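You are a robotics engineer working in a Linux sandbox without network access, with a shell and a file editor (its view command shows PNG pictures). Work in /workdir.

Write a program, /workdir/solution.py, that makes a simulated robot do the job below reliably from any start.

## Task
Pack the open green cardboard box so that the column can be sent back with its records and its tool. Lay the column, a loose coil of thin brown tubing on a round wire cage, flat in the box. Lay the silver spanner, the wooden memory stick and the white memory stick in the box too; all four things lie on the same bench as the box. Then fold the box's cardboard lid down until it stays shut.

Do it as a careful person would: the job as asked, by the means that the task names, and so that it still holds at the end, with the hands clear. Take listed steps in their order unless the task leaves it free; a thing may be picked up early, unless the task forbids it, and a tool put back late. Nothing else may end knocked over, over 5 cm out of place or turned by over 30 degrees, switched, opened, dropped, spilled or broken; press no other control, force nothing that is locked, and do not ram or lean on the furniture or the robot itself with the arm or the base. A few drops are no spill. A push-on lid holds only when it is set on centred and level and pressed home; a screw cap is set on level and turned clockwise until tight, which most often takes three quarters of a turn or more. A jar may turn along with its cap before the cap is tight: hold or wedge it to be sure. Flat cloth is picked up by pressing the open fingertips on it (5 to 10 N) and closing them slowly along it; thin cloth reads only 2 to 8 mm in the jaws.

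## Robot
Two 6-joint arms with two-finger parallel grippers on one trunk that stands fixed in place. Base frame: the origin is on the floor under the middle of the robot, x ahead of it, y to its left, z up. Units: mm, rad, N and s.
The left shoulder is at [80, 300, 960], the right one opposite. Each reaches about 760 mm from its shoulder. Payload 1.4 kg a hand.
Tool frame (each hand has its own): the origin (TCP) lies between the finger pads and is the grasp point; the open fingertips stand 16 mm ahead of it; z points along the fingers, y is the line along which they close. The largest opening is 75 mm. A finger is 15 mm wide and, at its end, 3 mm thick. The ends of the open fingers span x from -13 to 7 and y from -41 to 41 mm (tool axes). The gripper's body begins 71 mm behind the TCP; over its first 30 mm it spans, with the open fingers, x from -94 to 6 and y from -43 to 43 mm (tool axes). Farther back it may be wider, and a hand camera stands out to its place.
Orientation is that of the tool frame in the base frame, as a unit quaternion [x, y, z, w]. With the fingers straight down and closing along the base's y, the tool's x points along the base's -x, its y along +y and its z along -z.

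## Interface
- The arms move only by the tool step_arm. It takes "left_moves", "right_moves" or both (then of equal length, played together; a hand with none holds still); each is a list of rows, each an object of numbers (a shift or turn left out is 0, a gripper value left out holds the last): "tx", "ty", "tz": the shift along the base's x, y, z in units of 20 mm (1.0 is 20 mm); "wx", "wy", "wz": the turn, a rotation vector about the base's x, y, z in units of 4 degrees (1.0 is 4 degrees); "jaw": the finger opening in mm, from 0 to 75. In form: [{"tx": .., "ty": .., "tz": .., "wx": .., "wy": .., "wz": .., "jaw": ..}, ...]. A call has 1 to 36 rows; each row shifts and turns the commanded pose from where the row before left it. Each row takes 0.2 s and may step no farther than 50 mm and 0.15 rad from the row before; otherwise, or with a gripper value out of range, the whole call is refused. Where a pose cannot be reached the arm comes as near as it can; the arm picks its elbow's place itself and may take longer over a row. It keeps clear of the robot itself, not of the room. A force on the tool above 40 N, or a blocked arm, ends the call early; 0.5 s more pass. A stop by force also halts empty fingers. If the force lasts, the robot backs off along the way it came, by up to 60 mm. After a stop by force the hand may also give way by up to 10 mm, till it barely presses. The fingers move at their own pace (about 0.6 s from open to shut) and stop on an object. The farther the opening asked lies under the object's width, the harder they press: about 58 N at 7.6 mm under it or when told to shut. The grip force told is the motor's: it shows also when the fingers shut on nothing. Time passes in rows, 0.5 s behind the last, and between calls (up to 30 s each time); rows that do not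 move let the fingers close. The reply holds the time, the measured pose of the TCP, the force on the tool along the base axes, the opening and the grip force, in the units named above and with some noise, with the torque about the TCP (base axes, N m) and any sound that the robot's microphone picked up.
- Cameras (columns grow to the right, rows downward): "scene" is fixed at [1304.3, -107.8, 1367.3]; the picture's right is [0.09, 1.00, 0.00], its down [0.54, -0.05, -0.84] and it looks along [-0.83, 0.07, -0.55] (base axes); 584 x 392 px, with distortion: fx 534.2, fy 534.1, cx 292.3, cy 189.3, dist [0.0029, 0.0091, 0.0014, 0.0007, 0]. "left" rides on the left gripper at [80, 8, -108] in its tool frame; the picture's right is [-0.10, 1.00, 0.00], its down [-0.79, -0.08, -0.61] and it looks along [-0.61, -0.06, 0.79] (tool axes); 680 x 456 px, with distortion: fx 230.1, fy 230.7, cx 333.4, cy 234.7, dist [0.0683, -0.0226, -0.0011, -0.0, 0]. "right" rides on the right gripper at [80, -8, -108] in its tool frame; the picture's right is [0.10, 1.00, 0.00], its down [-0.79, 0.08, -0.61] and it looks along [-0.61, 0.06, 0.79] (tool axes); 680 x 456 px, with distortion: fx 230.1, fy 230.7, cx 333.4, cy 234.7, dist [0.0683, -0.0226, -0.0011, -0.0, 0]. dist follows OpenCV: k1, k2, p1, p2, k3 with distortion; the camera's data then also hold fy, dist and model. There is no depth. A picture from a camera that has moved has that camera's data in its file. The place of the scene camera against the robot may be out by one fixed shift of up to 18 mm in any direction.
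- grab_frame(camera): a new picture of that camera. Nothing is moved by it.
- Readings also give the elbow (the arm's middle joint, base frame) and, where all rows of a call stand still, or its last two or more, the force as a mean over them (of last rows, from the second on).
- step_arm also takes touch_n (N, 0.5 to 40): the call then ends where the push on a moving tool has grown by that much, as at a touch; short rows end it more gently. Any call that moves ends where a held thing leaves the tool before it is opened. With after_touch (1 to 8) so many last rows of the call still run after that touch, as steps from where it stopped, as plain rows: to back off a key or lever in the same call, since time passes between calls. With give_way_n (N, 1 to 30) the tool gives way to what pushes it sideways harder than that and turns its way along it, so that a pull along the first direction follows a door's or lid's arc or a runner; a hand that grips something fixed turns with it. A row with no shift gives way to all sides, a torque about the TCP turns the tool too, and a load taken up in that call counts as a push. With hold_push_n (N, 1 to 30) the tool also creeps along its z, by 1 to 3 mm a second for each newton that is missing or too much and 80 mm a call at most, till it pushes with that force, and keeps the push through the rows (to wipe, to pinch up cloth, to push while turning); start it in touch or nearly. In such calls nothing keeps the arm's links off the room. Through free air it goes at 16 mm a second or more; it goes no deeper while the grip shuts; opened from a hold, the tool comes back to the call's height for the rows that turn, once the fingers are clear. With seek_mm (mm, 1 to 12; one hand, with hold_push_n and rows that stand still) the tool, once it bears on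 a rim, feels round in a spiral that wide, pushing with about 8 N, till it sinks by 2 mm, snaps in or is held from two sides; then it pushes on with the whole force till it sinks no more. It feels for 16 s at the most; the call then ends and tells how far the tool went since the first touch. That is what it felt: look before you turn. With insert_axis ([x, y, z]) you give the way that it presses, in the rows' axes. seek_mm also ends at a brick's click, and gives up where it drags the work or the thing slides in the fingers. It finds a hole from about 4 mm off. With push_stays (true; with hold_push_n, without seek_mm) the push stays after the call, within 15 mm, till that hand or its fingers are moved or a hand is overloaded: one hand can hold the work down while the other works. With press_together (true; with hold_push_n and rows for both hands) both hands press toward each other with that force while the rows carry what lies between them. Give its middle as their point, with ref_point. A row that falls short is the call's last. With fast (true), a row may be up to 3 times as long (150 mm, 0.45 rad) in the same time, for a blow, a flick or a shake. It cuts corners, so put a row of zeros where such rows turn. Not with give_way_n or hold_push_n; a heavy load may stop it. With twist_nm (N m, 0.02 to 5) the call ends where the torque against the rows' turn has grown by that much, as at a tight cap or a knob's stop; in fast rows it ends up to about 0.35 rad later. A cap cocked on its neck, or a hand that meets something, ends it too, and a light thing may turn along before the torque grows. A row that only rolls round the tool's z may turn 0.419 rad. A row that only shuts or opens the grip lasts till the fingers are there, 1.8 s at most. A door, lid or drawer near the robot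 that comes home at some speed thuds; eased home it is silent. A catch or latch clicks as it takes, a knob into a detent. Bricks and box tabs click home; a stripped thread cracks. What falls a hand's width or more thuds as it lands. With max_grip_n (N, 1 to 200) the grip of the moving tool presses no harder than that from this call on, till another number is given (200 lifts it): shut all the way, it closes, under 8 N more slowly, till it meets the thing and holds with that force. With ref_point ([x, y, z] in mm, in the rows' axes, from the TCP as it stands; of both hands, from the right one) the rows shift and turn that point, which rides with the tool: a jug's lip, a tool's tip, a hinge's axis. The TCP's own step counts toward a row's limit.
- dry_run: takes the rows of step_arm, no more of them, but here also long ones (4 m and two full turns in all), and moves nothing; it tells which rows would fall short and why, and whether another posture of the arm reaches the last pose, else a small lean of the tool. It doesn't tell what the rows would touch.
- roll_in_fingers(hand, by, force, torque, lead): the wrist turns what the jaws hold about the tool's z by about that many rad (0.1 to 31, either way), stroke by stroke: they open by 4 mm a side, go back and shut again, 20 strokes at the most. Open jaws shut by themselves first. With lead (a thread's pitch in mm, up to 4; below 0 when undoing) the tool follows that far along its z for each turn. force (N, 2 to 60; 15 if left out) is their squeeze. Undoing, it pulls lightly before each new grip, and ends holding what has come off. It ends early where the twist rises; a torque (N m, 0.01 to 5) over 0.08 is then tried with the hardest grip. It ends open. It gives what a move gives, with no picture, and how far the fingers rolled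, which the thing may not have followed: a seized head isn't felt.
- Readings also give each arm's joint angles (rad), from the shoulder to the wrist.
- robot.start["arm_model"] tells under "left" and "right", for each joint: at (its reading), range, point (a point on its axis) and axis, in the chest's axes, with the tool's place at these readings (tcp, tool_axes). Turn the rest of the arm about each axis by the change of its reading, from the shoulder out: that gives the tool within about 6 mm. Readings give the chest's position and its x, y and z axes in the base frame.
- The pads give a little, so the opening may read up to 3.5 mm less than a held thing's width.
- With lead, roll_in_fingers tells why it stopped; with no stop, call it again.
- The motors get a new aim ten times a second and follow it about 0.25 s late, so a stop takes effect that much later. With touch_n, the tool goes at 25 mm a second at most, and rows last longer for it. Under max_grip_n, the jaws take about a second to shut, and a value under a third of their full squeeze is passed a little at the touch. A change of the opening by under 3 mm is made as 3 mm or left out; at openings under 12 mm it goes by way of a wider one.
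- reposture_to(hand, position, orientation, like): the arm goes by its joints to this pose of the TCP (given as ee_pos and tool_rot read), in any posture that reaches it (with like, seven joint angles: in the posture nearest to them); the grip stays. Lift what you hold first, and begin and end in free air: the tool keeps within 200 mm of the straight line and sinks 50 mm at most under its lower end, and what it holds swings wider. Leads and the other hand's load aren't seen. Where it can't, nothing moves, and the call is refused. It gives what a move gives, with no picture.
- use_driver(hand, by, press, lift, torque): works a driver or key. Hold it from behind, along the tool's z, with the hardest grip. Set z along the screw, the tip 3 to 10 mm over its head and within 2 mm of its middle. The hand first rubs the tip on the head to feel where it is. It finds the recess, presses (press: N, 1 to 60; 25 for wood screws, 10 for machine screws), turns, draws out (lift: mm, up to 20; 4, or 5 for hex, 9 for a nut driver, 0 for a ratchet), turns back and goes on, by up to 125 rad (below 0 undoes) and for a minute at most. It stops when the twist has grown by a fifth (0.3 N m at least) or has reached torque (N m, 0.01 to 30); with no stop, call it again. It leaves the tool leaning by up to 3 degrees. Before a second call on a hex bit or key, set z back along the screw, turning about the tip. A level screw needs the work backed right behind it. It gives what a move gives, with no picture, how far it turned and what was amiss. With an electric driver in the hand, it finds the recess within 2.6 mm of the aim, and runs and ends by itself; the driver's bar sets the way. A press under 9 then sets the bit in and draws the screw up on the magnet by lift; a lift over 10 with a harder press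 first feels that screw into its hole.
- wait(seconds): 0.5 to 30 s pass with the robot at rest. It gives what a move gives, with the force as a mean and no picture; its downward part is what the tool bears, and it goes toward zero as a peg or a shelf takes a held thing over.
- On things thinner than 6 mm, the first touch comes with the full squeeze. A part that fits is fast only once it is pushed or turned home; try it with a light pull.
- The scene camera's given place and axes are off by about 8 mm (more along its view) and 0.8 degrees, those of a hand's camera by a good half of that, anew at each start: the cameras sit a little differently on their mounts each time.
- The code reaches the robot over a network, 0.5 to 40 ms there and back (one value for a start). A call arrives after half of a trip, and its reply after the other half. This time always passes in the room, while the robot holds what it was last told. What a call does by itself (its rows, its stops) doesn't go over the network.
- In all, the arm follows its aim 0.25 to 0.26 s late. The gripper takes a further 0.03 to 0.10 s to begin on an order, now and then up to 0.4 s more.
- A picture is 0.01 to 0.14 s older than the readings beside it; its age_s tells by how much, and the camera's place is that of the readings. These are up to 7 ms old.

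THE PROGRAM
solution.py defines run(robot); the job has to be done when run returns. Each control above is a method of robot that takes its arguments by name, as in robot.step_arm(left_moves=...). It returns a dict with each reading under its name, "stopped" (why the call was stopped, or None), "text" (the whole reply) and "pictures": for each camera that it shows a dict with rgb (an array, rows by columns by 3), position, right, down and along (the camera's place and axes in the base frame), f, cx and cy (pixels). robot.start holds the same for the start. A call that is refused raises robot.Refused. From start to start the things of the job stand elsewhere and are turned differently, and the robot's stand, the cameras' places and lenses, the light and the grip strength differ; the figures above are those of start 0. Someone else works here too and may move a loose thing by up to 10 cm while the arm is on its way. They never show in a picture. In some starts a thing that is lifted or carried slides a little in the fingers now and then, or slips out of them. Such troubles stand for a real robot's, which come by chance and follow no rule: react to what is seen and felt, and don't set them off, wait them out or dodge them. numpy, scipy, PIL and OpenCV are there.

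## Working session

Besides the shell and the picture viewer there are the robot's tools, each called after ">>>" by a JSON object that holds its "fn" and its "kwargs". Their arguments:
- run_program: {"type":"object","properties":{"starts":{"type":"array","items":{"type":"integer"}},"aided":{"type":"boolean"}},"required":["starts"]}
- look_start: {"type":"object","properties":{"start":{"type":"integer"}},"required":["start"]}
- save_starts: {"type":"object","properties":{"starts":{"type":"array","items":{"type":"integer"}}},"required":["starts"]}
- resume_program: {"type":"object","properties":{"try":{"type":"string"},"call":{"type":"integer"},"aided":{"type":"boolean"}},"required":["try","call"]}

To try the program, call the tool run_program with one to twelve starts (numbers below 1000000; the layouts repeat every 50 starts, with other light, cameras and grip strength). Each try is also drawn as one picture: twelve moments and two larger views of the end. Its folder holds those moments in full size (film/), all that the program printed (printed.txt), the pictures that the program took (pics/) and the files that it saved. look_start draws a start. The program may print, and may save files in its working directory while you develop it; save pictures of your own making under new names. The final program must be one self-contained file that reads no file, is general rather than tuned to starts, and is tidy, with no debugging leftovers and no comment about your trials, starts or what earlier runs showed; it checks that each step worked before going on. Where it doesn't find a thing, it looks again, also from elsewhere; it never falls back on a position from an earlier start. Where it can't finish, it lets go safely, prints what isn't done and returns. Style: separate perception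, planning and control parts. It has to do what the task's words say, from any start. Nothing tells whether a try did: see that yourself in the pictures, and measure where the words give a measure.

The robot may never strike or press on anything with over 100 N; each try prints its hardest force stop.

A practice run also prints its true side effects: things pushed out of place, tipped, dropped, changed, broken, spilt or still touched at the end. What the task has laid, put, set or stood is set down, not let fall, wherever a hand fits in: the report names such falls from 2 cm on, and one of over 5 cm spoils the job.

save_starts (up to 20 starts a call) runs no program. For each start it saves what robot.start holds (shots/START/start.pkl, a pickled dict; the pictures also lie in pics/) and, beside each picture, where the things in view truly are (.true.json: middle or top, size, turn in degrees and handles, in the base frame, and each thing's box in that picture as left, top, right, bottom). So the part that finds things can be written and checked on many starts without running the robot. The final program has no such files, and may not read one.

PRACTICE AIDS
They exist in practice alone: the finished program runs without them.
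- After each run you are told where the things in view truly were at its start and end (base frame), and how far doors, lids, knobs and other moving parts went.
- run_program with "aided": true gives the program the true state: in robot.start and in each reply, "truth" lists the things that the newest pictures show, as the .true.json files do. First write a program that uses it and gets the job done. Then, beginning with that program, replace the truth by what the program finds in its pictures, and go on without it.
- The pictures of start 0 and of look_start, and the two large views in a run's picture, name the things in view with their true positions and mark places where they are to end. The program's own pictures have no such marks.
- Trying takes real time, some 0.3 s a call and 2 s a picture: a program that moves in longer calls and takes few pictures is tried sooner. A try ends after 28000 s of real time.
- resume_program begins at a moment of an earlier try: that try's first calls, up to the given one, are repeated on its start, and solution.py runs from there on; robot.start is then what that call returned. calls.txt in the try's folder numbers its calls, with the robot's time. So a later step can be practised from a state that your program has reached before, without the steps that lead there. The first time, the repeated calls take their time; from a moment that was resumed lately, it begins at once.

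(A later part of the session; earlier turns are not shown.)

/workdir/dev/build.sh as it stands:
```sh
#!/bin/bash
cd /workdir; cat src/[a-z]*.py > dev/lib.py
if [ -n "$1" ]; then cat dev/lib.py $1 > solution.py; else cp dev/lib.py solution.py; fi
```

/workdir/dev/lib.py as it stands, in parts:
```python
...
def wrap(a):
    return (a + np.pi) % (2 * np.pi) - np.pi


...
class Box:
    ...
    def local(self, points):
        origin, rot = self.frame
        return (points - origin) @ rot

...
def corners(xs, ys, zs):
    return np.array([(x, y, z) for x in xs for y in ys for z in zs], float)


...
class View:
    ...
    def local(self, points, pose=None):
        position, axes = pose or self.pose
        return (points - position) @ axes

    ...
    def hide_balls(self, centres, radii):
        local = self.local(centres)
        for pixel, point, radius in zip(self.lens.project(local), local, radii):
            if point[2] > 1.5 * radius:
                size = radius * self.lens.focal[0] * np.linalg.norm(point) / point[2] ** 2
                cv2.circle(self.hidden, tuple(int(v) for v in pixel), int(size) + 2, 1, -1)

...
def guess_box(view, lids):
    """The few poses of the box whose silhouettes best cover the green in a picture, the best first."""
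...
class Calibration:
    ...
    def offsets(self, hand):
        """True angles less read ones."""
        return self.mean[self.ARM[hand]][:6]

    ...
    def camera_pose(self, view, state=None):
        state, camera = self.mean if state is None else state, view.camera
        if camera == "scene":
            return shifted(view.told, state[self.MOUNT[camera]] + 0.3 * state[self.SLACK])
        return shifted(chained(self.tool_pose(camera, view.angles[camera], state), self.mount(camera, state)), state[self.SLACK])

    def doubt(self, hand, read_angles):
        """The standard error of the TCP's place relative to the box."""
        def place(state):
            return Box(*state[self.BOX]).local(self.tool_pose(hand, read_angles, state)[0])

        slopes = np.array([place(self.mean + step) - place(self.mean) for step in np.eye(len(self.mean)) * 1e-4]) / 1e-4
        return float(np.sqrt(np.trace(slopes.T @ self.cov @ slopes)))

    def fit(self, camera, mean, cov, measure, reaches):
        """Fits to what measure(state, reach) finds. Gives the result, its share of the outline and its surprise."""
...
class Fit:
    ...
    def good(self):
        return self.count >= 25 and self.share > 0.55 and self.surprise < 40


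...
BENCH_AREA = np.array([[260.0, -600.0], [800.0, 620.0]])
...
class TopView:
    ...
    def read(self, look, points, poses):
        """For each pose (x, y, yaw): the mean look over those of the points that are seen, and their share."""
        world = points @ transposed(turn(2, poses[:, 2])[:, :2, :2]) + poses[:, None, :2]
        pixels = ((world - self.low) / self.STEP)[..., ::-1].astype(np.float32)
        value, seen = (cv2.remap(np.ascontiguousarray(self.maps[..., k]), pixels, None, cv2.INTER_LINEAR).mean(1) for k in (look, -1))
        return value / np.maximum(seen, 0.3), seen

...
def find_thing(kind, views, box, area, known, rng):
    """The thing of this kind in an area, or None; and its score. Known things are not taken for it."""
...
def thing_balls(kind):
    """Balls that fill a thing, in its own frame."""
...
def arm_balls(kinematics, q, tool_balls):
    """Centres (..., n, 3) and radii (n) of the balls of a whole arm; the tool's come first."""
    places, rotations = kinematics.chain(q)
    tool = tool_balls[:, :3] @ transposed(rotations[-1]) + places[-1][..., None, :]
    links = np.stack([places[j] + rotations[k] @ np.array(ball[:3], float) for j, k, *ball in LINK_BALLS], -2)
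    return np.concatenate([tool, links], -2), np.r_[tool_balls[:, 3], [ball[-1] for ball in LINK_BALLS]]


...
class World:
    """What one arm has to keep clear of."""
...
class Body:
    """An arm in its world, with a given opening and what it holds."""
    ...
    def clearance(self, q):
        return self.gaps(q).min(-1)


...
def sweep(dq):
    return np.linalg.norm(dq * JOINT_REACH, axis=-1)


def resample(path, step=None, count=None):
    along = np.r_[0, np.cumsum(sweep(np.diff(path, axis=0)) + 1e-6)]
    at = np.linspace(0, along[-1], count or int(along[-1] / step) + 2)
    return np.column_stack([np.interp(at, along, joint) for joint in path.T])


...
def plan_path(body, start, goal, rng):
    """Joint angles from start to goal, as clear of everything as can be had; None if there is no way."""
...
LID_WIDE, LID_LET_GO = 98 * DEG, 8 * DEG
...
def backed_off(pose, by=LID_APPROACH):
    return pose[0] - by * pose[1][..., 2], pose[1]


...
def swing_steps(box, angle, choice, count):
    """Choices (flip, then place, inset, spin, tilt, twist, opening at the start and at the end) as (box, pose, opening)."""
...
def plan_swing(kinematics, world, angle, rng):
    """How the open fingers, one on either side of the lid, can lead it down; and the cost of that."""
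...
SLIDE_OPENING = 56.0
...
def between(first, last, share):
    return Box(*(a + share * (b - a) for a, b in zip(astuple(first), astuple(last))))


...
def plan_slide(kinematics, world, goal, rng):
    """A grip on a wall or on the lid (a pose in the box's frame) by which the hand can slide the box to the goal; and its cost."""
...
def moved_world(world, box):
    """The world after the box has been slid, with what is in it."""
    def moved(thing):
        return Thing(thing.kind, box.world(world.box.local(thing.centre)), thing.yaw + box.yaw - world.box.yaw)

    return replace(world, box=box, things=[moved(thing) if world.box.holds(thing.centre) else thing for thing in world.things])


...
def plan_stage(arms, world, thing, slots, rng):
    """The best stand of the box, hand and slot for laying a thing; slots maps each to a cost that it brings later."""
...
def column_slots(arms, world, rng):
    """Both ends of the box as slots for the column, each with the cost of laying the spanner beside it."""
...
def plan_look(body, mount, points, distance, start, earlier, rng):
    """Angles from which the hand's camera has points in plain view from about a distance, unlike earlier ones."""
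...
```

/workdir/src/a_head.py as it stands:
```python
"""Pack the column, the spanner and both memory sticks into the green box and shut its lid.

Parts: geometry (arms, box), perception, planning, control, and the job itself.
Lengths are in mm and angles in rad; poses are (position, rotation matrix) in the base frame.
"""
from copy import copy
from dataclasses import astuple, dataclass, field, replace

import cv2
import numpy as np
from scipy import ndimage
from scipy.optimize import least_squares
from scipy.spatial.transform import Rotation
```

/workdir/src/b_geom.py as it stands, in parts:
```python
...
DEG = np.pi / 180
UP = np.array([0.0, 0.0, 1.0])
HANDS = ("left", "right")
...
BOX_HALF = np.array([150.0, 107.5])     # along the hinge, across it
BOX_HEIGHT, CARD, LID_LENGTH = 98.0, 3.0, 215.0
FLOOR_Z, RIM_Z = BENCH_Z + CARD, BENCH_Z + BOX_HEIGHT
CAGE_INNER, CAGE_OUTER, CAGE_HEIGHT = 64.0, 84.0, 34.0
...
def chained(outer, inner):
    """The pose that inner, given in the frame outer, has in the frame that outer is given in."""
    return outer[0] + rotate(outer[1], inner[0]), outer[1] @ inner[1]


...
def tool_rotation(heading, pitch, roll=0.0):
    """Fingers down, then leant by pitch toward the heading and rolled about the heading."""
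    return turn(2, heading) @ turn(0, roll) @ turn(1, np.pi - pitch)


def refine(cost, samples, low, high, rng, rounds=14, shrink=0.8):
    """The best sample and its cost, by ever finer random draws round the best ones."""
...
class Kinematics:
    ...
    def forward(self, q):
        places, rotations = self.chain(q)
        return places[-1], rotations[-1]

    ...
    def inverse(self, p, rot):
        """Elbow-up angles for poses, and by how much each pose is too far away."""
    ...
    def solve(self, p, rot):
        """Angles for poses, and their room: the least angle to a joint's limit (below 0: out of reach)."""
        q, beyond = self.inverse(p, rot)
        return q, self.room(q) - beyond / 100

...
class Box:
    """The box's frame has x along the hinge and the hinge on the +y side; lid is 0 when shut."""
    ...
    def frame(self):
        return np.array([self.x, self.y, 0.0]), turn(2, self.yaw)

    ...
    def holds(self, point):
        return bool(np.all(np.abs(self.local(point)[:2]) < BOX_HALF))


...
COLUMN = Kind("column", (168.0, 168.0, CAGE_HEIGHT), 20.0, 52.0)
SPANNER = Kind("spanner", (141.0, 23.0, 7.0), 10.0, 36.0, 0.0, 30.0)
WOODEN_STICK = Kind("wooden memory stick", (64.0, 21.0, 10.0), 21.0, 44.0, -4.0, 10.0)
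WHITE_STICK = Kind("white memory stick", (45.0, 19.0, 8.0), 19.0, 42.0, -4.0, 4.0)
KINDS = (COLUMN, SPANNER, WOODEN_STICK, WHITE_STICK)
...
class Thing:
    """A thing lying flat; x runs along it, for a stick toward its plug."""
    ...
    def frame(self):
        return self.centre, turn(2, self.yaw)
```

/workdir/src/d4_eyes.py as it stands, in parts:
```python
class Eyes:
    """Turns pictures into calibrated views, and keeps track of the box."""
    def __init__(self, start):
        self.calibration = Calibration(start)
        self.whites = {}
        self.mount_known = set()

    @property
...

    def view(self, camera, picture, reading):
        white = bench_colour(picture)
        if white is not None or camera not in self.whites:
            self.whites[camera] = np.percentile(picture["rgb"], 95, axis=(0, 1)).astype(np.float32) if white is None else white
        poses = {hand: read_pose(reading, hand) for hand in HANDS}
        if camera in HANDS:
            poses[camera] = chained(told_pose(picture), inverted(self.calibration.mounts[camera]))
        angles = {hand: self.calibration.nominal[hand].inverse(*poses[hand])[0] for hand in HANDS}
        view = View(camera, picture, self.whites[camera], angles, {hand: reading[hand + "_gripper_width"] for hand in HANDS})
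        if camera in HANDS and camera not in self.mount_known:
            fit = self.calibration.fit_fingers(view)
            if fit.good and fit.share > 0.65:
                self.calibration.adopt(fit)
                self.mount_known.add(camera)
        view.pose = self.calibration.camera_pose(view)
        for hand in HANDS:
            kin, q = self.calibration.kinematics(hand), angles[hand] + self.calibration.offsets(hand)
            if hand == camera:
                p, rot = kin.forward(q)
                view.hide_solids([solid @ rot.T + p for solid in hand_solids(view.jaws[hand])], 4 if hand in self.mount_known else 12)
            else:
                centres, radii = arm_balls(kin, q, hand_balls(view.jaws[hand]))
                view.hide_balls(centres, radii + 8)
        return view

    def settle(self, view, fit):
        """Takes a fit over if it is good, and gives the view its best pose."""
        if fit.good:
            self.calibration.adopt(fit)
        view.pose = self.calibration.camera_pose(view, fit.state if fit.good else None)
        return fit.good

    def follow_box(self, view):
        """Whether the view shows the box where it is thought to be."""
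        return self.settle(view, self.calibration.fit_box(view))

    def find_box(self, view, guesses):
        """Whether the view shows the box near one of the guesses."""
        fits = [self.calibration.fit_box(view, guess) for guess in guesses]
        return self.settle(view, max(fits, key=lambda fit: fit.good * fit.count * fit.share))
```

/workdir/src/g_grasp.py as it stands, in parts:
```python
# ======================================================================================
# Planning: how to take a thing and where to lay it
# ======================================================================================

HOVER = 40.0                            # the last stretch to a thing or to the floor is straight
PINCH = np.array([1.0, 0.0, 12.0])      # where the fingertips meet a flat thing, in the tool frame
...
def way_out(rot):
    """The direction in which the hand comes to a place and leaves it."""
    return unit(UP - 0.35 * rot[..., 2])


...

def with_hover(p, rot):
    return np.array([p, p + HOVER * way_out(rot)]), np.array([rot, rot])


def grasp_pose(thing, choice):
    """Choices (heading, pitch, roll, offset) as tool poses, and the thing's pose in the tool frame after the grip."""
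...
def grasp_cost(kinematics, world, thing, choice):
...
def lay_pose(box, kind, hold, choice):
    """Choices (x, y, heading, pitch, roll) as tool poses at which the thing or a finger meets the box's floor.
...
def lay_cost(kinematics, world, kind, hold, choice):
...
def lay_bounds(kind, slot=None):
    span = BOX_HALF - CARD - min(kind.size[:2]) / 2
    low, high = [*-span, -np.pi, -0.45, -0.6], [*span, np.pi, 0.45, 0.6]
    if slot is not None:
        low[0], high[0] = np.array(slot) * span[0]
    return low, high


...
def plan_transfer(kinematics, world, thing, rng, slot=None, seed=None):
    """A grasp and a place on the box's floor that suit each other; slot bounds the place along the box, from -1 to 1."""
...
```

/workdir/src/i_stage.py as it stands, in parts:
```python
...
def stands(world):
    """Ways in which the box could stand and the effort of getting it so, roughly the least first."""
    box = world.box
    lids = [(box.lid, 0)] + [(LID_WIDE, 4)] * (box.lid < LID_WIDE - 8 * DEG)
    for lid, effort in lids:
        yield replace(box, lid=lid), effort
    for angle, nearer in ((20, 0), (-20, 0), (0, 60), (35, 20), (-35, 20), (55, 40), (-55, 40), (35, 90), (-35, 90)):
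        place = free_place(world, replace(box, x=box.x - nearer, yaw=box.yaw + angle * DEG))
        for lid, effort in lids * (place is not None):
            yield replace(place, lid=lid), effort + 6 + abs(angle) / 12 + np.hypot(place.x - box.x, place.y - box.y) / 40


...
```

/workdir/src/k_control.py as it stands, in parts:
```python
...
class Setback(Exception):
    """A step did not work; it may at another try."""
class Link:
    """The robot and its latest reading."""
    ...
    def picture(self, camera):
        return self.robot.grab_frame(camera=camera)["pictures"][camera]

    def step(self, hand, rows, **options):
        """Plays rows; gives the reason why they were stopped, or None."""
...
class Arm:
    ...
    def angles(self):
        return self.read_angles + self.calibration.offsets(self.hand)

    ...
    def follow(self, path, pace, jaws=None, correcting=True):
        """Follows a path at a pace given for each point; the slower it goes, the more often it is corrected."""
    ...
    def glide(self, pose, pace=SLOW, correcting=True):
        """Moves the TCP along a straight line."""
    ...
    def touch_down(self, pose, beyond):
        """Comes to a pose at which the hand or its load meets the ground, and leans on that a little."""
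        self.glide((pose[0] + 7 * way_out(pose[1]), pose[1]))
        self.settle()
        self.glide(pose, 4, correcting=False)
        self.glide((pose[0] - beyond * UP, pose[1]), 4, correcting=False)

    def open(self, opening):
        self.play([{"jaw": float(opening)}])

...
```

```bash
cd /workdir; python - <<'E'
s=open('src/d4_eyes.py').read()
s='''# ======================================================================================
# Perception: pictures as calibrated views
# ======================================================================================

'''+s
s=s.replace('''    def view(self, camera, picture, reading):
''','''    def view(self, camera, picture, reading, loads):
        """A view in which the arms and their loads (balls in the tool frame) are masked."""
''')
s=s.replace('''            kin, q = self.calibration.kinematics(hand), angles[hand] + self.calibration.offsets(hand)
            if hand == camera:
                p, rot = kin.forward(q)
''','''            kin, q = self.calibration.kinematics(hand), angles[hand] + self.calibration.offsets(hand)
            p, rot = kin.forward(q)
            if hand in loads:
                view.hide_balls(loads[hand][:, :3] @ rot.T + p, loads[hand][:, 3] + 6)
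            if hand == camera:
''')
s=s.replace('''        """Takes a fit over if it is good, and gives the view its best pose."""''','''        """Takes a fit over if it is good."""''')
s=s.replace("view.pose = self.calibration.camera_pose(view, fit.state if fit.good else None)","view.pose = self.calibration.camera_pose(view)")
s=s.rstrip()+'''

    def seek_box(self, view, lids):
        """Whether the view shows the box, with its lid near one of these angles."""
        if self.box_known and self.find_box(view, [replace(self.box, lid=lid) for lid in lids]):
            return True
        found = self.find_box(view, guess_box(view, lids))
        self.box_known |= found
        return found


'''
s=s.replace("        self.mount_known = set()\n","        self.mount_known, self.box_known = set(), False\n")
open('src/d4_eyes.py','w').write(s)
E
cat > src/m_job.py <<'E'
# ======================================================================================
# The job
# ======================================================================================

ATTEMPTS = 6
GRIP_FORCE = 30.0
LID_AJAR = 80 * DEG
SIDES = {"left": 1, "right": -1}
SEEK_ORDER = (COLUMN, WOODEN_STICK, SPANNER, WHITE_STICK)       # the plainest first: what is known is not mistaken
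LOOKOUTS = ((420, 130), (620, 330), (400, 400), (680, 130), (560, 500))     # x, and y toward the hand's side
WHOLE_HAND = np.array([(-10, 0, -15, 45), (-44, 0, -80, 65), (-44, 0, -150, 45), (70, 0, -114, 35)], float)


class Unfinished(Exception):
    """The job cannot be finished."""


@dataclass
class Load:
    """What a hand holds, its pose in the tool frame, and where it is to be laid."""
    kind: Kind
    hold: tuple
    lay: np.ndarray
    slot: tuple

    @property
    def balls(self):
        balls = thing_balls(self.kind)
        return np.column_stack([balls[:, :3] @ self.hold[1].T + self.hold[0], balls[:, 3]])


def around(centre, reach):
    return np.array([centre[:2] - reach, centre[:2] + reach])


class Job:
    def __init__(self, robot):
        self.rng = np.random.default_rng(0)
        self.link, self.eyes = Link(robot), Eyes(robot.start)
        self.arms = {hand: Arm(hand, self.link, self.eyes.calibration) for hand in HANDS}
        self.things, self.loads = {}, {}        # things that lie somewhere, by kind; things that are held, by hand
        self.mistaken = []                      # things that a close look did not find
        self.way_home = np.zeros(3)             # x, y and yaw by which the box has to be slid back
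        self.to_do = [f"the {kind.name} is not in the box" for kind in KINDS] + ["the lid is not shut"]

    def run(self):
        self.persist(self.survey)
        for kind in KINDS:
            self.persist(self.pack, kind)
            self.to_do.pop(0)
        self.persist(self.put_box_back)
        self.persist(self.shut_lid)
        self.to_do.pop(0)

    def persist(self, step, *arguments):
        for _ in range(ATTEMPTS):
            try:
                return step(*arguments)
            except Setback as setback:
                reason = str(setback)
                print("Setback:", reason)
                self.recover()
        raise Unfinished(reason)

    # ---- what is where

    @property
    def box(self):
        return self.eyes.box

    @property
    def kinematics(self):
        return {hand: arm.kinematics for hand, arm in self.arms.items()}

    def world(self, hand=None, without=None):
        other = self.arms["left" if hand == "right" else "right"]
        return World(self.box, [thing for kind, thing in self.things.items() if kind is not without],
                     arm_balls(other.kinematics, other.angles, WHOLE_HAND))

    def body(self, hand, jaw):
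        load = self.loads.get(hand)
        return Body(self.arms[hand].kinematics, self.world(hand), jaw, load and load.balls)

    def view(self, camera, picture=None):
        loads = {hand: load.balls for hand, load in self.loads.items()}
        return self.eyes.view(camera, picture or self.link.picture(camera), self.link.reading, loads)

    def look_at_scene(self, lids=None):
        """A view from the fixed camera, by which the box is followed; lids are angles that the lid may have come to."""
        view, before = self.view("scene"), self.box
        if lids or not self.eyes.follow_box(view):
            if not self.eyes.seek_box(view, lids or [self.box.lid]) and not self.eyes.seek_box(view, [0, LID_AJAR]):
                raise Setback("the box is not to be seen")
        self.things = {thing.kind: thing for thing in moved_world(World(before, self.things.values()), self.box).things}
        return view

    def look_from(self, hand):
        view = self.view(hand)
        self.eyes.follow_box(view)
        return view

    def spot(self, kind, views, area):
        """Looks for a thing in views; whether it was found."""
        known = [thing for thing in self.things.values() if thing.kind is not kind]
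        known += [thing for thing in self.mistaken if thing.kind is kind]
        thing = find_thing(kind, views, self.box, area, known, self.rng)[0]
        if thing is not None:
            self.things[kind] = thing
        return thing is not None

    def survey(self):
        """Finds the box, learns from it how the arms and cameras truly stand, and finds the things."""
        views = [self.look_at_scene([LID_AJAR])] + [self.look_from(hand) for hand in HANDS]
        for hand, arm in self.arms.items():
            earlier = [arm.angles]
            while len(earlier) < 3 or (len(earlier) < 6 and self.eyes.calibration.doubt(hand, arm.read_angles) > 2.5):
                points = self.box.world(corners(*[(-half, half) for half in BOX_HALF], [RIM_Z + 8]))
                views.append(self.peer(hand, points, 330, earlier))
                earlier.append(arm.angles)
            self.park(hand)
        views[0] = self.look_at_scene()
        for view in views:
            view.pose = self.eyes.calibration.camera_pose(view)
        for kind in SEEK_ORDER:
            self.spot(kind, views, BENCH_AREA)

    def peer(self, hand, points, distance, earlier=()):
        """Brings a hand's camera to where it sees the points, and gives its view."""
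        arm, calibration = self.arms[hand], self.eyes.calibration
        mount = calibration.mount(hand, calibration.mean)
        self.travel(hand, plan_look(self.body(hand, 75), mount, points, distance, arm.angles, earlier, self.rng), 75)
        self.look_at_scene()
        return self.look_from(hand)

    def seek(self, kind):
        """Makes sure of a thing's place: near where it was, else anywhere on the bench, else from other places."""
        views = [self.look_at_scene()] + [self.look_from(hand) for hand in HANDS]
        for other in SEEK_ORDER:
            if other in self.things and not self.box.holds(self.things[other].centre):
                self.spot(other, views, around(self.things[other].centre, 120 + other.size[0] / 2))
        if kind in self.things or self.spot(kind, views, BENCH_AREA):
            return
        for hand in sorted(HANDS, reverse=kind is not COLUMN):
            for x, y in ((self.box.x, self.box.y * SIDES[hand]), *LOOKOUTS):
                view = self.peer(hand, corners((x - 50, x + 50), np.array([y - 50, y + 50]) * SIDES[hand], [FLOOR_Z + 5]), 260)
                if self.spot(kind, [view], BENCH_AREA):
                    return
            self.park(hand)
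        self.mistaken.clear()
        raise Setback(f"the {kind.name} is not to be found")

    # ---- moving about

    def travel(self, hand, goal, jaw=None):
        """Brings an arm to joint angles, clear of everything; the opening changes where there is most room."""
        arm = self.arms[hand]
        body = self.body(hand, max(arm.jaw, jaw or 0))
        path = plan_path(body, arm.goal, goal, self.rng)
        if path is None:
            raise Setback(f"there is no free way for the {hand} arm")
        path = resample(path, 5)[1:]
        gaps = body.clearance(path)
        jaws = None if jaw is None else np.where(np.arange(len(path)) < np.argmax(np.minimum(gaps, 50)), arm.jaw, jaw)
        arm.follow(path, np.clip(0.55 * ndimage.minimum_filter1d(gaps, 5), SLOW, FAST), jaws)

    def reach(self, hand, pose, jaw=None):
        """Brings a hand to a pose, with the other one out of its way."""
        self.park("left" if hand == "right" else "right")
        goal, room = self.arms[hand].kinematics.solve(*pose)
        if room < -0.02:
            raise Setback(f"a place is out of the {hand} arm's reach")
        self.travel(hand, goal, jaw)

    def park(self, hand):
        arm, side = self.arms[hand], SIDES[hand]
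        goal = arm.kinematics.inverse(np.array([340.0, 450 * side, 970]), tool_rotation(-0.35 * side, 0.25))[0]
        if sweep(goal - arm.goal) > 60:
            self.travel(hand, goal, None if hand in self.loads else 75)

    def recover(self):
        """After a setback: forgets what has left the fingers, and gets the empty hands out of the way."""
        for hand, arm in self.arms.items():
            if hand in self.loads and not self.gripping(hand):
                del self.loads[hand]
            if hand not in self.loads:
                with suppress(Setback):
                    arm.open(max(arm.jaw + 10, 30) if arm.jaw < 30 else arm.jaw)
                    self.park(hand)

    # ---- the things

    def pack(self, kind):
        if not self.loads:
            self.seek(kind)
            if self.box.holds(self.things[kind].centre):
                return self.check_packed(kind)
            slots = column_slots(self.kinematics, self.world(), self.rng) if kind is COLUMN else {None: 0}
            stage = plan_stage(self.kinematics, self.world(), self.things[kind], slots, self.rng)
            if stage.box.lid > self.box.lid + 5 * DEG:
                self.swing_lid(stage.box.lid)
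            self.slide_box(stage.box)
            self.pick(stage.hand, kind, stage.slot)
        self.lay(*self.loads)

    def gripping(self, hand):
        width = self.loads[hand].kind.grip_width
        return 0.45 * width < self.arms[hand].jaw < width + 7

    def pick(self, hand, kind, slot):
        arm, plan = self.arms[hand], None
        for _ in range(4):
            plan = plan_transfer(arm.kinematics, self.world(hand, kind), self.things[kind], self.rng, slot, plan)
            planned = grasp_pose(self.things[kind], plan.grasp)[0]
            self.reach(hand, hover(planned), kind.opening)
            self.look_at_scene()
            if not self.spot(kind, [self.look_from(hand)], around(self.things[kind].centre, 110 + kind.size[0] / 2)):
                self.mistaken.append(self.things.pop(kind))
                raise Setback(f"the {kind.name} is not where it was seen")
            pose, hold = grasp_pose(self.things[kind], plan.grasp)
            cost = grasp_cost(arm.kinematics, self.world(hand, kind), self.things[kind], plan.grasp[None])[0]
            if np.linalg.norm(pose[0] - arm.pose[0] + HOVER * way_out(pose[1])) < 20 and cost < plan.grasp_cost + 5:
                break
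        else:
            raise Setback(f"the {kind.name} keeps being seen elsewhere")
        arm.glide(hover(pose, 0.7))
        if kind is COLUMN:
            arm.glide(pose)
            arm.settle()
        else:
            arm.touch_down(pose, 6)
        arm.grip(GRIP_FORCE)
        self.loads[hand] = Load(kind, hold, plan.lay, slot)
        if self.gripping(hand):
            del self.things[kind]
        else:
            del self.loads[hand]
            arm.open(kind.opening)
        arm.glide(hover(pose), 8)
        if hand not in self.loads or not self.gripping(hand):
            raise Setback(f"the {kind.name} is not in the fingers")

    def lay(self, hand):
        arm, load = self.arms[hand], self.loads[hand]
        kind = load.kind
        for _ in range(3):
            self.look_at_scene()
            load.lay = plan_lay(arm.kinematics, self.world(hand), kind, load.hold, load.lay, load.slot, self.rng)
            box = self.box
            self.reach(hand, hover(lay_pose(box, kind, load.hold, load.lay)[0]))
            self.look_at_scene()
            self.look_from(hand)
            if not self.gripping(hand):
                raise Setback(f"the {kind.name} has slipped out")
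            if np.hypot(box.x - self.box.x, box.y - self.box.y) < 10 and abs(box.yaw - self.box.yaw) < 4 * DEG:
                break
        else:
            raise Setback("the box keeps being seen elsewhere")
        pose, (centre, _), settle = lay_pose(self.box, kind, load.hold, load.lay)
        arm.glide(hover(pose, 0.7))
        arm.touch_down(pose, 6)
        arm.open(kind.grip_width + 14)
        del self.loads[hand]
        self.things[kind] = Thing(kind, centre - settle * UP, load.lay[2])
        arm.glide(hover(pose))
        self.check_packed(kind, hand)

    def check_packed(self, kind, hand=None):
        """Makes sure by a close view that a thing lies on the box's floor."""
        thing = self.things[kind]
        area, earlier = around(thing.centre, 40 + kind.size[0] / 2), []
        if hand is None or not self.spot(kind, [self.look_from(hand)], area):
            hand = hand or ("left" if kind is COLUMN else "right")
            points = thing_balls(kind)[:, :3] @ thing.frame[1].T + thing.centre + 5 * UP
            while not self.spot(kind, [self.peer(hand, points, 240, earlier)], area):
                earlier.append(self.arms[hand].angles)
                if len(earlier) == 2:
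                    self.mistaken.append(self.things.pop(kind))
                    raise Setback(f"the {kind.name} is not to be seen in the box")
        if not self.box.holds(self.things[kind].centre):
            raise Setback(f"the {kind.name} lies beside the box")

    # ---- the box and its lid

    def slide_box(self, goal):
        before = self.box
        if np.hypot(goal.x - before.x, goal.y - before.y) < 15 and abs(goal.yaw - before.yaw) < 5 * DEG:
            return
        plans = {hand: plan_slide(arm.kinematics, self.world(hand), goal, self.rng) for hand, arm in self.arms.items()}
        hand = min(plans, key=lambda each: plans[each][1])
        arm, grip = self.arms[hand], plans[hand][0]
        self.reach(hand, chained(self.box.frame, grip), SLIDE_OPENING)
        self.look_at_scene()
        self.look_from(hand)
        if np.hypot(before.x - self.box.x, before.y - self.box.y) > 15:
            raise Setback("the box has been moved")
        arm.glide(chained(self.box.frame, grip))
        arm.settle()
        try:
            arm.grip(GRIP_FORCE)
            frames = [between(self.box, goal, share).frame for share in np.linspace(0, 1, 30)[1:]]
            arm.follow(arm.kinematics.inverse(*chained(tuple(map(np.array, zip(*frames))), grip))[0], SLOW)
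            arm.settle()
        finally:
            arm.open(SLIDE_OPENING)
            self.look_at_scene([self.box.lid], goal)
            self.way_home += np.subtract(astuple(before), astuple(self.box))[:3]

    def put_box_back(self):
        for _ in range(3):
            self.look_at_scene()
            if np.hypot(*self.way_home[:2]) < 30 and abs(self.way_home[2]) < 15 * DEG:
                return
            self.slide_box(Box(*(np.array(astuple(self.box)) + [*self.way_home, 0])))
        raise Setback("the box does not go back to its place")

    def swing_lid(self, angle):
        before = self.box
        plans = {hand: plan_swing(arm.kinematics, self.world(hand), angle, self.rng) for hand, arm in self.arms.items()}
        hand = min(plans, key=lambda each: plans[each][1])
        arm, choice = self.arms[hand], plans[hand][0]
        _, pose, jaw = swing_steps(self.box, angle, choice, 2)[0]
        self.reach(hand, backed_off(pose), jaw)
        self.look_at_scene()
        self.look_from(hand)
        if np.hypot(before.x - self.box.x, before.y - self.box.y) > 15 or abs(before.lid - self.box.lid) > 5 * DEG:
            raise Setback("the box has been moved")
        _, poses, jaws = zip(*swing_steps(self.box, angle, choice, 40))
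        arm.glide(backed_off(poses[0]))
        arm.glide(poses[0])
        arm.follow(arm.kinematics.inverse(*map(np.array, zip(*poses)))[0], 9, jaws)
        arm.settle()
        arm.glide(backed_off(poses[-1]))
        self.look_at_scene([angle if angle > LID_AJAR else 0, before.lid])

    def shut_lid(self):
        self.look_at_scene()
        if self.box.lid > 10 * DEG:
            self.swing_lid(LID_LET_GO)
        for hand in HANDS:
            self.park(hand)
        self.look_at_scene()
        if self.box.lid > 2 * DEG:
            raise Setback("the lid stands ajar")


def run(robot):
    job = Job(robot)
    try:
        job.run()
        print("The box is packed and shut.")
    except Unfinished as reason:
        print(f"Not finished, as {reason}:", "; ".join(job.to_do))
E
python - <<'E'
s=open('/workdir/src/g_grasp.py').read()
s=s.replace('''def with_hover(p, rot):
    return np.array([p, p + HOVER * way_out(rot)]), np.array([rot, rot])
''','''def hover(pose, share=1.0):
    return pose[0] + share * HOVER * way_out(pose[1]), pose[1]


def with_hover(p, rot):
    return np.array([p, hover((p, rot))[0]]), np.array([rot, rot])
''')
s=s.rstrip()+'''


def plan_lay(kinematics, world, kind, hold, seed, slot, rng):
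    """Where and how to lay a thing that is held: as the seed says if that is still good."""
    def cost(choice):
        return lay_cost(kinematics, world, kind, hold, choice)

    low, high = lay_bounds(kind, slot)
    lays = rng.uniform(low, high, (6000, 5))
    lays[:, 3:] *= rng.random((len(lays), 1))
    best, least = refine(cost, np.vstack([seed, lays]), low, high, rng)
    return best if least < cost(seed[None])[0] - 1.5 else seed


'''
open('/workdir/src/g_grasp.py','w').write(s)
s=open('/workdir/src/a_head.py').read()
s=s.replace("from copy import copy\n","from contextlib import suppress\nfrom copy import copy\n")
open('/workdir/src/a_head.py','w').write(s)
s=open('/workdir/src/m_job.py').read()
s=s.replace('''    def look_at_scene(self, lids=None):
        """A view from the fixed camera, by which the box is followed; lids are angles that the lid may have come to."""
        view, before = self.view("scene"), self.box
        if lids or not self.eyes.follow_box(view):
            if not self.eyes.seek_box(view, lids or [self.box.lid]) and not self.eyes.seek_box(view, [0, LID_AJAR]):
                raise Setback("the box is not to be seen")
''','''    def look_at_scene(self, guesses=()):
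        """A view from the fixed camera, by which the box is followed; guesses are poses that it may have come to."""
        view, before = self.view("scene"), self.box
        if not self.eyes.track_box(view, guesses):
            raise Setback("the box is not to be seen")
''')
s=s.replace("self.look_at_scene([LID_AJAR])","self.look_at_scene()")
s=s.replace("self.look_at_scene([self.box.lid], goal)","self.look_at_scene([replace(goal, lid=before.lid), between(before, goal, 0.5), before])")
s=s.replace("self.look_at_scene([angle if angle > LID_AJAR else 0, before.lid])","self.look_at_scene([replace(self.box, lid=lid) for lid in (angle if angle > LID_AJAR else 0, before.lid)])")
s=s.replace("LID_AJAR = 80 * DEG\n","")
open('/workdir/src/m_job.py','w').write(s)
s=open('/workdir/src/d4_eyes.py').read()
a=s.index("    def seek_box")
s=s[:a]+'''    def track_box(self, view, guesses):
        """Whether the view shows the box: near one of the guesses if there are any, or at rest, or anywhere."""
        if self.box_known and (self.find_box(view, guesses) if guesses else self.follow_box(view) or self.find_box(view, [self.box])):
            return True
        found = self.find_box(view, guess_box(view, {0, LID_AJAR, max(self.box.lid, LID_AJAR)} if self.box_known else [LID_AJAR]))
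        self.box_known |= found
        return found


'''
open('/workdir/src/d4_eyes.py','w').write(s)
s=open('/workdir/src/b_geom.py').read()
s=s.replace("FLOOR_Z, RIM_Z =","LID_AJAR = 80 * DEG                     # about how the lid of the open box stands\nFLOOR_Z, RIM_Z =")
open('/workdir/src/b_geom.py','w').write(s)
E
cat dev/feas6.out
```

```text
 0 600, -25, -22:  | l 2+4 | r 2+3 | r 2+2 | r 0+2  11s
 1 659,  25,  85:  | l 1+66 | W [-70,40,-35] r 14+4 | r 1+8 | r 1+2 back 4  32s
 2 576,   3,  90:  | W [-10,20,20] l 0+8 | [-90,30,-15] r 2+6 | r 0+1 | r 0+2 back 3  48s
 3 508,  13,-120:  | l 0+4 | r 1+4 | r 4+2 | r 2+2  7s
 4 536,  37,  34:  | [-40,0,-55] l 1+3 | r 3+2 | r 1+3 | r 0+1 back 0  37s
 5 572,  24, 155:  | l 1+2 | [-90,-10,35] r 3+4 | W r 1+2 | r 0+1 back 0  37s
 6 507,   1,  74:  | W [0,0,20] l 0+8 | [-20,20,-15] r 1+3 | r 1+2 | r 0+1 back 0  38s
```

```bash
cd /workdir; cat > dev/dbg.py <<'E'


# ---- development tracing
import pickle, time, traceback
np.set_printoptions(precision=1, suppress=True, linewidth=220)
NAMES = {COLUMN: 'capillary column', SPANNER: '10 mm spanner', WOODEN_STICK: 'wooden memory stick', WHITE_STICK: 'white memory stick'}
D = type('D', (), dict(th={}, job=None, log=[], npic=0, ncall=0, fresh=set()))
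def note(r):
    for t in r.get('truth') or []:
        n = t['name'] + ('T' if 'top' in t else ''); D.th[n] = t
def tbox():
    l, b = D.th.get('column box lid'), D.th.get('column box')
    if l is None or b is None: return None
    return Box(b['centre'][0], b['centre'][1], b['yaw'] * DEG, l['now'] * DEG)
def tt(kind):
    t = D.th.get(NAMES[kind])
    return t and Thing(kind, np.array(t['centre'], float), (t['yaw'] + (90 if 'stick' in t['name'] else 0)) * DEG)
def P(*a): print(f"[{D.job.link.reading['t']:5.0f} c{D.ncall} p{D.npic}]", *a, flush=True)
def _picture(self, camera):
    r = self.robot.grab_frame(camera=camera); note(r); D.npic += 1; D.ncall += 1
    D.log.append((camera, r['pictures'][camera], {k: v for k, v in self.reading.items() if k not in ('pictures', 'text', 'truth', 'arm_model')},
                  dict(D.th), D.job.eyes.calibration.mean.copy(), D.job.eyes.calibration.cov.copy(), dict(D.job.loads), dict(D.job.things)))
    return r['pictures'][camera]
Link.picture = _picture
_step = Link.step
def step(self, hand, rows, **o):
    D.ncall += 1
    s = _step(self, hand, rows, **o)
    if self.reading.get('heard'): P('HEARD', self.reading['heard'])
    if 'short' in self.reading['text']: P('SHORT', [l for l in self.reading['text'].split('\n') if 'short' in l])
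    return s
Link.step = step
_settle = Eyes.settle
def settle(self, view, fit):
    ok = _settle(self, view, fit); b, t = self.box, tbox()
    e = '' if t is None else np.array([b.x - t.x, b.y - t.y, wrap(b.yaw - t.yaw) / DEG, (b.lid - t.lid) / DEG])
    x = '' if view.camera == 'scene' else f'off {self.calibration.offsets(view.camera) / DEG} doubt {self.calibration.doubt(view.camera, view.angles[view.camera]):.1f}'
    if view.camera != 'scene' or not ok or fit.surprise > 12: P(f'   fit {view.camera} {"ok " if ok else "BAD"} n{fit.count} {fit.share:.2f} s{fit.surprise:.0f} err', e, x)
    return ok
Eyes.settle = settle
_find_thing = find_thing
def find_thing(kind, views, box, area, known, rng):
    th, sc = _find_thing(kind, views, box, area, known, rng); t, tb = tt(kind), tbox(); e = ''
    if th is not None and t is not None and tb is not None:
        e = f'err {(th.centre - box.world(tb.local(t.centre)))[:2]} yaw {wrap(th.yaw - t.yaw) / DEG * (kind is not COLUMN):.0f}'
    P(f'   spot {kind.name} {[v.camera[0] for v in views]} {sc:.2f}', None if th is None else th.centre[:2], e)
    return th, sc
def traced(cls, name, after=None):
    f = getattr(cls, name)
    def g(self, *a, **k):
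        if not after: P(name, *[x.name if isinstance(x, Kind) else (np.array([x.x, x.y, x.yaw / DEG, x.lid / DEG]) if isinstance(x, Box) else x) for x in a if not isinstance(x, (np.ndarray, list))])
        r = f(self, *a, **k)
        if after: P('  ', name, after(self))
        return r
    setattr(cls, name, g)
for n in ('survey', 'pack', 'pick', 'lay', 'slide_box', 'swing_lid', 'recover', 'peer', 'shut_lid'): traced(Job, n)
def st(a): return f"{a.hand} p {a.pose[0]} miss {a.miss} F {a.link.reading[a.hand + '_ft_force']} jaw {a.jaw}"
for n in ('touch_down', 'grip', 'open', 'settle'): traced(Arm, n, st)
_travel = Job.travel
def travel(self, hand, goal, jaw=None):
    t0 = self.link.reading['t']; _travel(self, hand, goal, jaw); a = self.arms[hand]
    P(f'   travel {st(a)} clear {self.body(hand, a.jaw).clearance(a.angles):.0f} {self.link.reading["t"] - t0:.0f}s')
Job.travel = travel
_pt = plan_transfer
_ps = plan_stage
def show(name, fmt):
    f = globals()[name]
    def g(*a, **k):
        import sys
        r = f(*a, **k)
        if sys._getframe(1).f_code.co_name in ('pack', 'pick', 'lay', 'slide_box', 'swing_lid', '<dictcomp>'): P('  ', name, fmt(r))
        return r
    globals()[name] = g
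show('plan_transfer', lambda r: f'{r.grasp_cost:.0f}+{r.lay_cost:.0f} grasp {r.grasp[:3] / DEG} {r.grasp[3]:.2f} lay {r.lay[:2]} {r.lay[2:] / DEG}')
show('plan_stage', lambda r: f'{r.hand} {r.slot} {r.cost:.0f}')
show('plan_slide', lambda r: f'{r[1]:.0f} {r[0][0]}')
show('plan_swing', lambda r: f'{r[1]:.0f} {np.round(r[0], 2).tolist()}')
show('plan_lay', lambda r: f'{r[:2]} {r[2:] / DEG}')
_Job_init = Job.__init__
def init(self, robot):
    note(robot.start); _Job_init(self, robot); D.job = self
Job.__init__ = init
_run = run
def run(robot):
    t0 = time.time()
    try: _run(robot)
    except Exception: traceback.print_exc()
    for e in D.log: e[1]['rgb'] = cv2.imencode('.png', np.ascontiguousarray(e[1]['rgb']))[1]
    def plain(o): return {(k.name if isinstance(k, Kind) else k): ((v.kind.name, v.hold) if isinstance(v, Load) else (v.centre, v.yaw)) for k, v in o.items()}
    pickle.dump(([(*e[:6], plain(e[6]), plain(e[7])) for e in D.log], robot.start), open('log.pkl', 'wb'))
    P(f'real {time.time() - t0:.0f}s cpu {time.process_time():.0f}s')
E
dev/build.sh dev/dbg.py; python -c "import solution"; cat dev/feas6.out
```

```text
 0 600, -25, -22:  | l 2+4 | r 2+3 | r 2+2 | r 0+2  11s
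 1 659,  25,  85:  | l 1+66 | W [-70,40,-35] r 14+4 | r 1+8 | r 1+2 back 4  32s
 2 576,   3,  90:  | W [-10,20,20] l 0+8 | [-90,30,-15] r 2+6 | r 0+1 | r 0+2 back 3  48s
 3 508,  13,-120:  | l 0+4 | r 1+4 | r 4+2 | r 2+2  7s
 4 536,  37,  34:  | [-40,0,-55] l 1+3 | r 3+2 | r 1+3 | r 0+1 back 0  37s
 5 572,  24, 155:  | l 1+2 | [-90,-10,35] r 3+4 | W r 1+2 | r 0+1 back 0  37s
 6 507,   1,  74:  | W [0,0,20] l 0+8 | [-20,20,-15] r 1+3 | r 1+2 | r 0+1 back 0  38s
 7 550,  -2,  89:  | W [-60,0,0] l 1+9 | r 14+19 | r 16+4 | r 1+5 back 0  63s
 8 634, 111,  -2:  | l 1+9 | [-60,0,0] r 3+5 | l 3+3 | r 0+9 back 0  26s
 9 555, -19, -16:  | W l 1+1 | r 1+2 | r 2+2 | r 0+0  9s
```

>>> {"fn": "run_program", "kwargs": {"starts": [0], "aided": true}}

```text
start 0: the program ran to its end; ended at 32 s after 21 calls; force stops 0; side effects: none; picture: runs/009_start0/film.png
truly, at the start (base frame, mm): capillary column middle [661.0, 278.0, 767.0], turned 115.0 degrees; column box top [600.0, -25.0, 753.0], turned -22.0 degrees; wooden memory stick middle [510.0, -304.0, 755.0], turned 107.0 degrees; white memory stick middle [516.0, -450.0, 754.0], turned -115.0 degrees; 10 mm spanner middle [618.0, -279.0, 753.0], turned 57.0 degrees; column box lid middle [633.0, 57.0, 955.0], turned to 79.9 degrees (shut 0.0, open 100.0); column box middle [600.0, -25.0, 799.0], turned -22.0 degrees
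truly, at the end (base frame, mm): capillary column middle [661.0, 278.0, 767.0], turned 115.0 degrees; column box top [600.0, -25.0, 753.0], turned -22.0 degrees; wooden memory stick middle [510.0, -304.0, 755.0], turned 107.0 degrees; white memory stick middle [516.0, -450.0, 754.0], turned -115.0 degrees; 10 mm spanner middle [618.0, -279.0, 753.0], turned 57.0 degrees; column box lid middle [633.0, 57.0, 955.0], turned to 79.9 degrees (shut 0.0, open 100.0)
truly, parts that move: column box lid turns from 0 (shut) to 100 (open) degrees: 79.9 at the start, 79.9 to 79.9 on the way, 79.9 at the end
975.2] miss [-0.5  0.7  5.1] F [1.0, -0.4, -1.9] jaw 75.0 clear 104 4s
[   26 c18 p12]    spot column ['s', 'l', 'r', 'l', 'l', 'r', 'r'] 0.69 [665.  275.4] err [ 4.3 -0. ] yaw -0
[   26 c18 p12]    spot wooden memory stick ['s', 'l', 'r', 'l', 'l', 'r', 'r'] 0.78 [ 510.  -309.3] err [-0.5 -2.5] yaw -1
[   26 c18 p12]    spot spanner ['s', 'l', 'r', 'l', 'l', 'r', 'r'] 0.75 [ 618.7 -285.5] err [ 0.2 -3.8] yaw 2
[   26 c18 p12]    spot white memory stick ['s', 'l', 'r', 'l', 'l', 'r', 'r'] 0.82 [ 517.  -456.9] err [ 0.4 -4.1] yaw 0
[   26 c18 p12] pack column
[   26 c20 p14]    fit left ok  n103 0.99 s7 err [-0.3 -2.8  0.1  0.4] off [-0.   0.1  0.5 -0.3 -0.3  1.1] doubt 2.4
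[   26 c21 p15]    fit right ok  n132 0.94 s6 err [-0.2 -3.2  0.1  0.5] off [-0.2 -0.2  0.  -0.6 -1.8 -1.7] doubt 2.2
[   26 c21 p15]    spot column ['s', 'l', 'r'] 0.68 [664.8 274.7] err [ 4.6 -0.2] yaw -0
[   26 c21 p15]    spot wooden memory stick ['s', 'l', 'r'] 0.61 [ 508.4 -311.3] err [-1.9 -3.9] yaw 1
[   26 c21 p15]    spot spanner ['s', 'l', 'r'] 0.70 [ 619.  -287.6] err [ 0.8 -5.4] yaw 1
[   26 c21 p15]    spot white memory stick ['s', 'l', 'r'] 0.77 [ 515.5 -458.7] err [-1.  -5.3] yaw -2
Traceback (most recent call last):
  File "solution.py", line 2009, in run
    try: _run(robot)
         ~~~~^^^^^^^
  File "solution.py", line 1920, in run
    job.run()
    ~~~~~~~^^
  File "solution.py", line 1621, in run
    self.persist(self.pack, kind)
    ~~~~~~~~~~~~^^^^^^^^^^^^^^^^^
  File "solution.py", line 1630, in persist
    return step(*arguments)
  File "solution.py", line 1975, in g
    r = f(self, *a, **k)
  File "solution.py", line 1768, in pack
    slots = column_slots(self.kinematics, self.world(), self.rng) if kind is COLUMN else {None: 0}
            ~~~~~~~~~~~~^^^^^^^^^^^^^^^^^^^^^^^^^^^^^^^^^^^^^^^^^
  File "solution.py", line 1409, in column_slots
    slots[slot] = plan_stage(arms, later, things[SPANNER], {None: 0}, rng).cost
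                  ~~~~~~~~~~^^^^^^^^^^^^^^^^^^^^^^^^^^^^^^^^^^^^^^^^^^^^^^
  File "solution.py", line 1993, in g
    r = f(*a, **k)
  File "solution.py", line 1388, in plan_stage
    for box, effort in stands(world):
                       ~~~~~~^^^^^^^
  File "solution.py", line 1359, in stands
    lids = [(box.lid, 0)] + [(LID_WIDE, 4)] * (box.lid < LID_WIDE - 8 * DEG)
                            ~~~~~~~~~~~~~~~~^~~~~~~~~~~~~~~~~~~~~~~~~~~~~~~~
TypeError: can't multiply sequence by non-int of type 'numpy.bool'
[   26 c21 p15] real 54s cpu 11s
```

```bash
cd /workdir; python - <<'E'
s=open('src/i_stage.py').read()
s=s.replace("lids = [(box.lid, 0)] + [(LID_WIDE, 4)] * (box.lid < LID_WIDE - 8 * DEG)","lids = [(box.lid, 0), (LID_WIDE, 4)] if box.lid < LID_WIDE - 8 * DEG else [(box.lid, 0)]")
s=s.replace("for lid, effort in lids * (place is not None):","for lid, effort in lids if place else ():")
open('src/i_stage.py','w').write(s)
E
cat >> dev/dbg.py <<'E'
    print('.\n' * 1500)
E
dev/build.sh dev/dbg.py; head -30 runs/009_start0/printed.txt
```

```text
[    0 c0 p0] survey
[    0 c2 p2]    fit left ok  n65 0.92 s1 err [-2.8 -5.6 -0.1  0.8] off [-0.1 -0.  -0.  -0.2 -0.2  1.1] doubt 3.3
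[    0 c3 p3]    fit right ok  n64 0.98 s1 err [-1.  -4.4  0.   0.7] off [ 0.1 -0.  -0.  -0.8 -1.4 -1.3] doubt 4.6
[    0 c3 p3] peer left 330
[    5 c4 p3]    travel left p [397.6 149.6 918. ] miss [0.7 0.5 1.7] F [6.0, 0.6, -1.0] jaw 75.0 clear 60 5s
[    5 c6 p5]    fit left ok  n110 0.89 s2 err [-0.6 -4.1  0.2  0.8] off [-0.5  0.1  0.1 -0.4 -0.4  0.5] doubt 1.9
[    5 c6 p5] peer left 330
[   10 c7 p5]    travel left p [388.6 125.4 925.4] miss [-1.2  0.6 -1.4] F [1.9, 0.1, -1.6] jaw 75.0 clear 61 6s
[   10 c9 p7]    fit left ok  n100 0.63 s5 err [-0.2 -4.3 -0.   0.6] off [-0.2 -0.2 -0.   0.1 -0.5  0.9] doubt 1.5
[   14 c10 p7]    travel left p [340.7 450.6 970.8] miss [0.7 0.6 0.8] F [-0.9, -1.8, -2.7] jaw 75.0 clear 102 4s
[   14 c10 p7] peer right 330
[   19 c11 p7]    travel right p [ 503.5 -220.   898.6] miss [ 2.5 -1.1 -1.3] F [3.0, -0.3, 1.9] jaw 75.0 clear 91 4s
[   19 c13 p9]    fit right ok  n160 0.95 s2 err [ 0.2 -2.5  0.1  0.4] off [-0.1 -0.  -0.  -0.9 -1.9 -1.5] doubt 1.8
[   19 c13 p9] peer right 330
[   22 c14 p9]    travel right p [ 468.9 -190.5  919.2] miss [-2.3  0.1 -4.4] F [1.4, -0.2, -0.9] jaw 75.0 clear 89 3s
[   22 c16 p11]    fit right ok  n168 0.95 s3 err [ 0.1 -2.7  0.1  0.3] off [-0.1 -0.1 -0.  -0.7 -1.7 -1.6] doubt 1.5
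[   26 c17 p11]    travel right p [ 339.5 -449.3  975.2] miss [-0.5  0.7  5.1] F [1.0, -0.4, -1.9] jaw 75.0 clear 104 4s
[   26 c18 p12]    spot column ['s', 'l', 'r', 'l', 'l', 'r', 'r'] 0.69 [665.  275.4] err [ 4.3 -0. ] yaw -0
[   26 c18 p12]    spot wooden memory stick ['s', 'l', 'r', 'l', 'l', 'r', 'r'] 0.78 [ 510.  -309.3] err [-0.5 -2.5] yaw -1
[   26 c18 p12]    spot spanner ['s', 'l', 'r', 'l', 'l', 'r', 'r'] 0.75 [ 618.7 -285.5] err [ 0.2 -3.8] yaw 2
[   26 c18 p12]    spot white memory stick ['s', 'l', 'r', 'l', 'l', 'r', 'r'] 0.82 [ 517.  -456.9] err [ 0.4 -4.1] yaw 0
[   26 c18 p12] pack column
[   26 c20 p14]    fit left ok  n103 0.99 s7 err [-0.3 -2.8  0.1  0.4] off [-0.   0.1  0.5 -0.3 -0.3  1.1] doubt 2.4
[   26 c21 p15]    fit right ok  n132 0.94 s6 err [-0.2 -3.2  0.1  0.5] off [-0.2 -0.2  0.  -0.6 -1.8 -1.7] doubt 2.2
[   26 c21 p15]    spot column ['s', 'l', 'r'] 0.68 [664.8 274.7] err [ 4.6 -0.2] yaw -0
[   26 c21 p15]    spot wooden memory stick ['s', 'l', 'r'] 0.61 [ 508.4 -311.3] err [-1.9 -3.9] yaw 1
[   26 c21 p15]    spot spanner ['s', 'l', 'r'] 0.70 [ 619.  -287.6] err [ 0.8 -5.4] yaw 1
[   26 c21 p15]    spot white memory stick ['s', 'l', 'r'] 0.77 [ 515.5 -458.7] err [-1.  -5.3] yaw -2
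Traceback (most recent call last):
  File "solution.py", line 2009, in run
```

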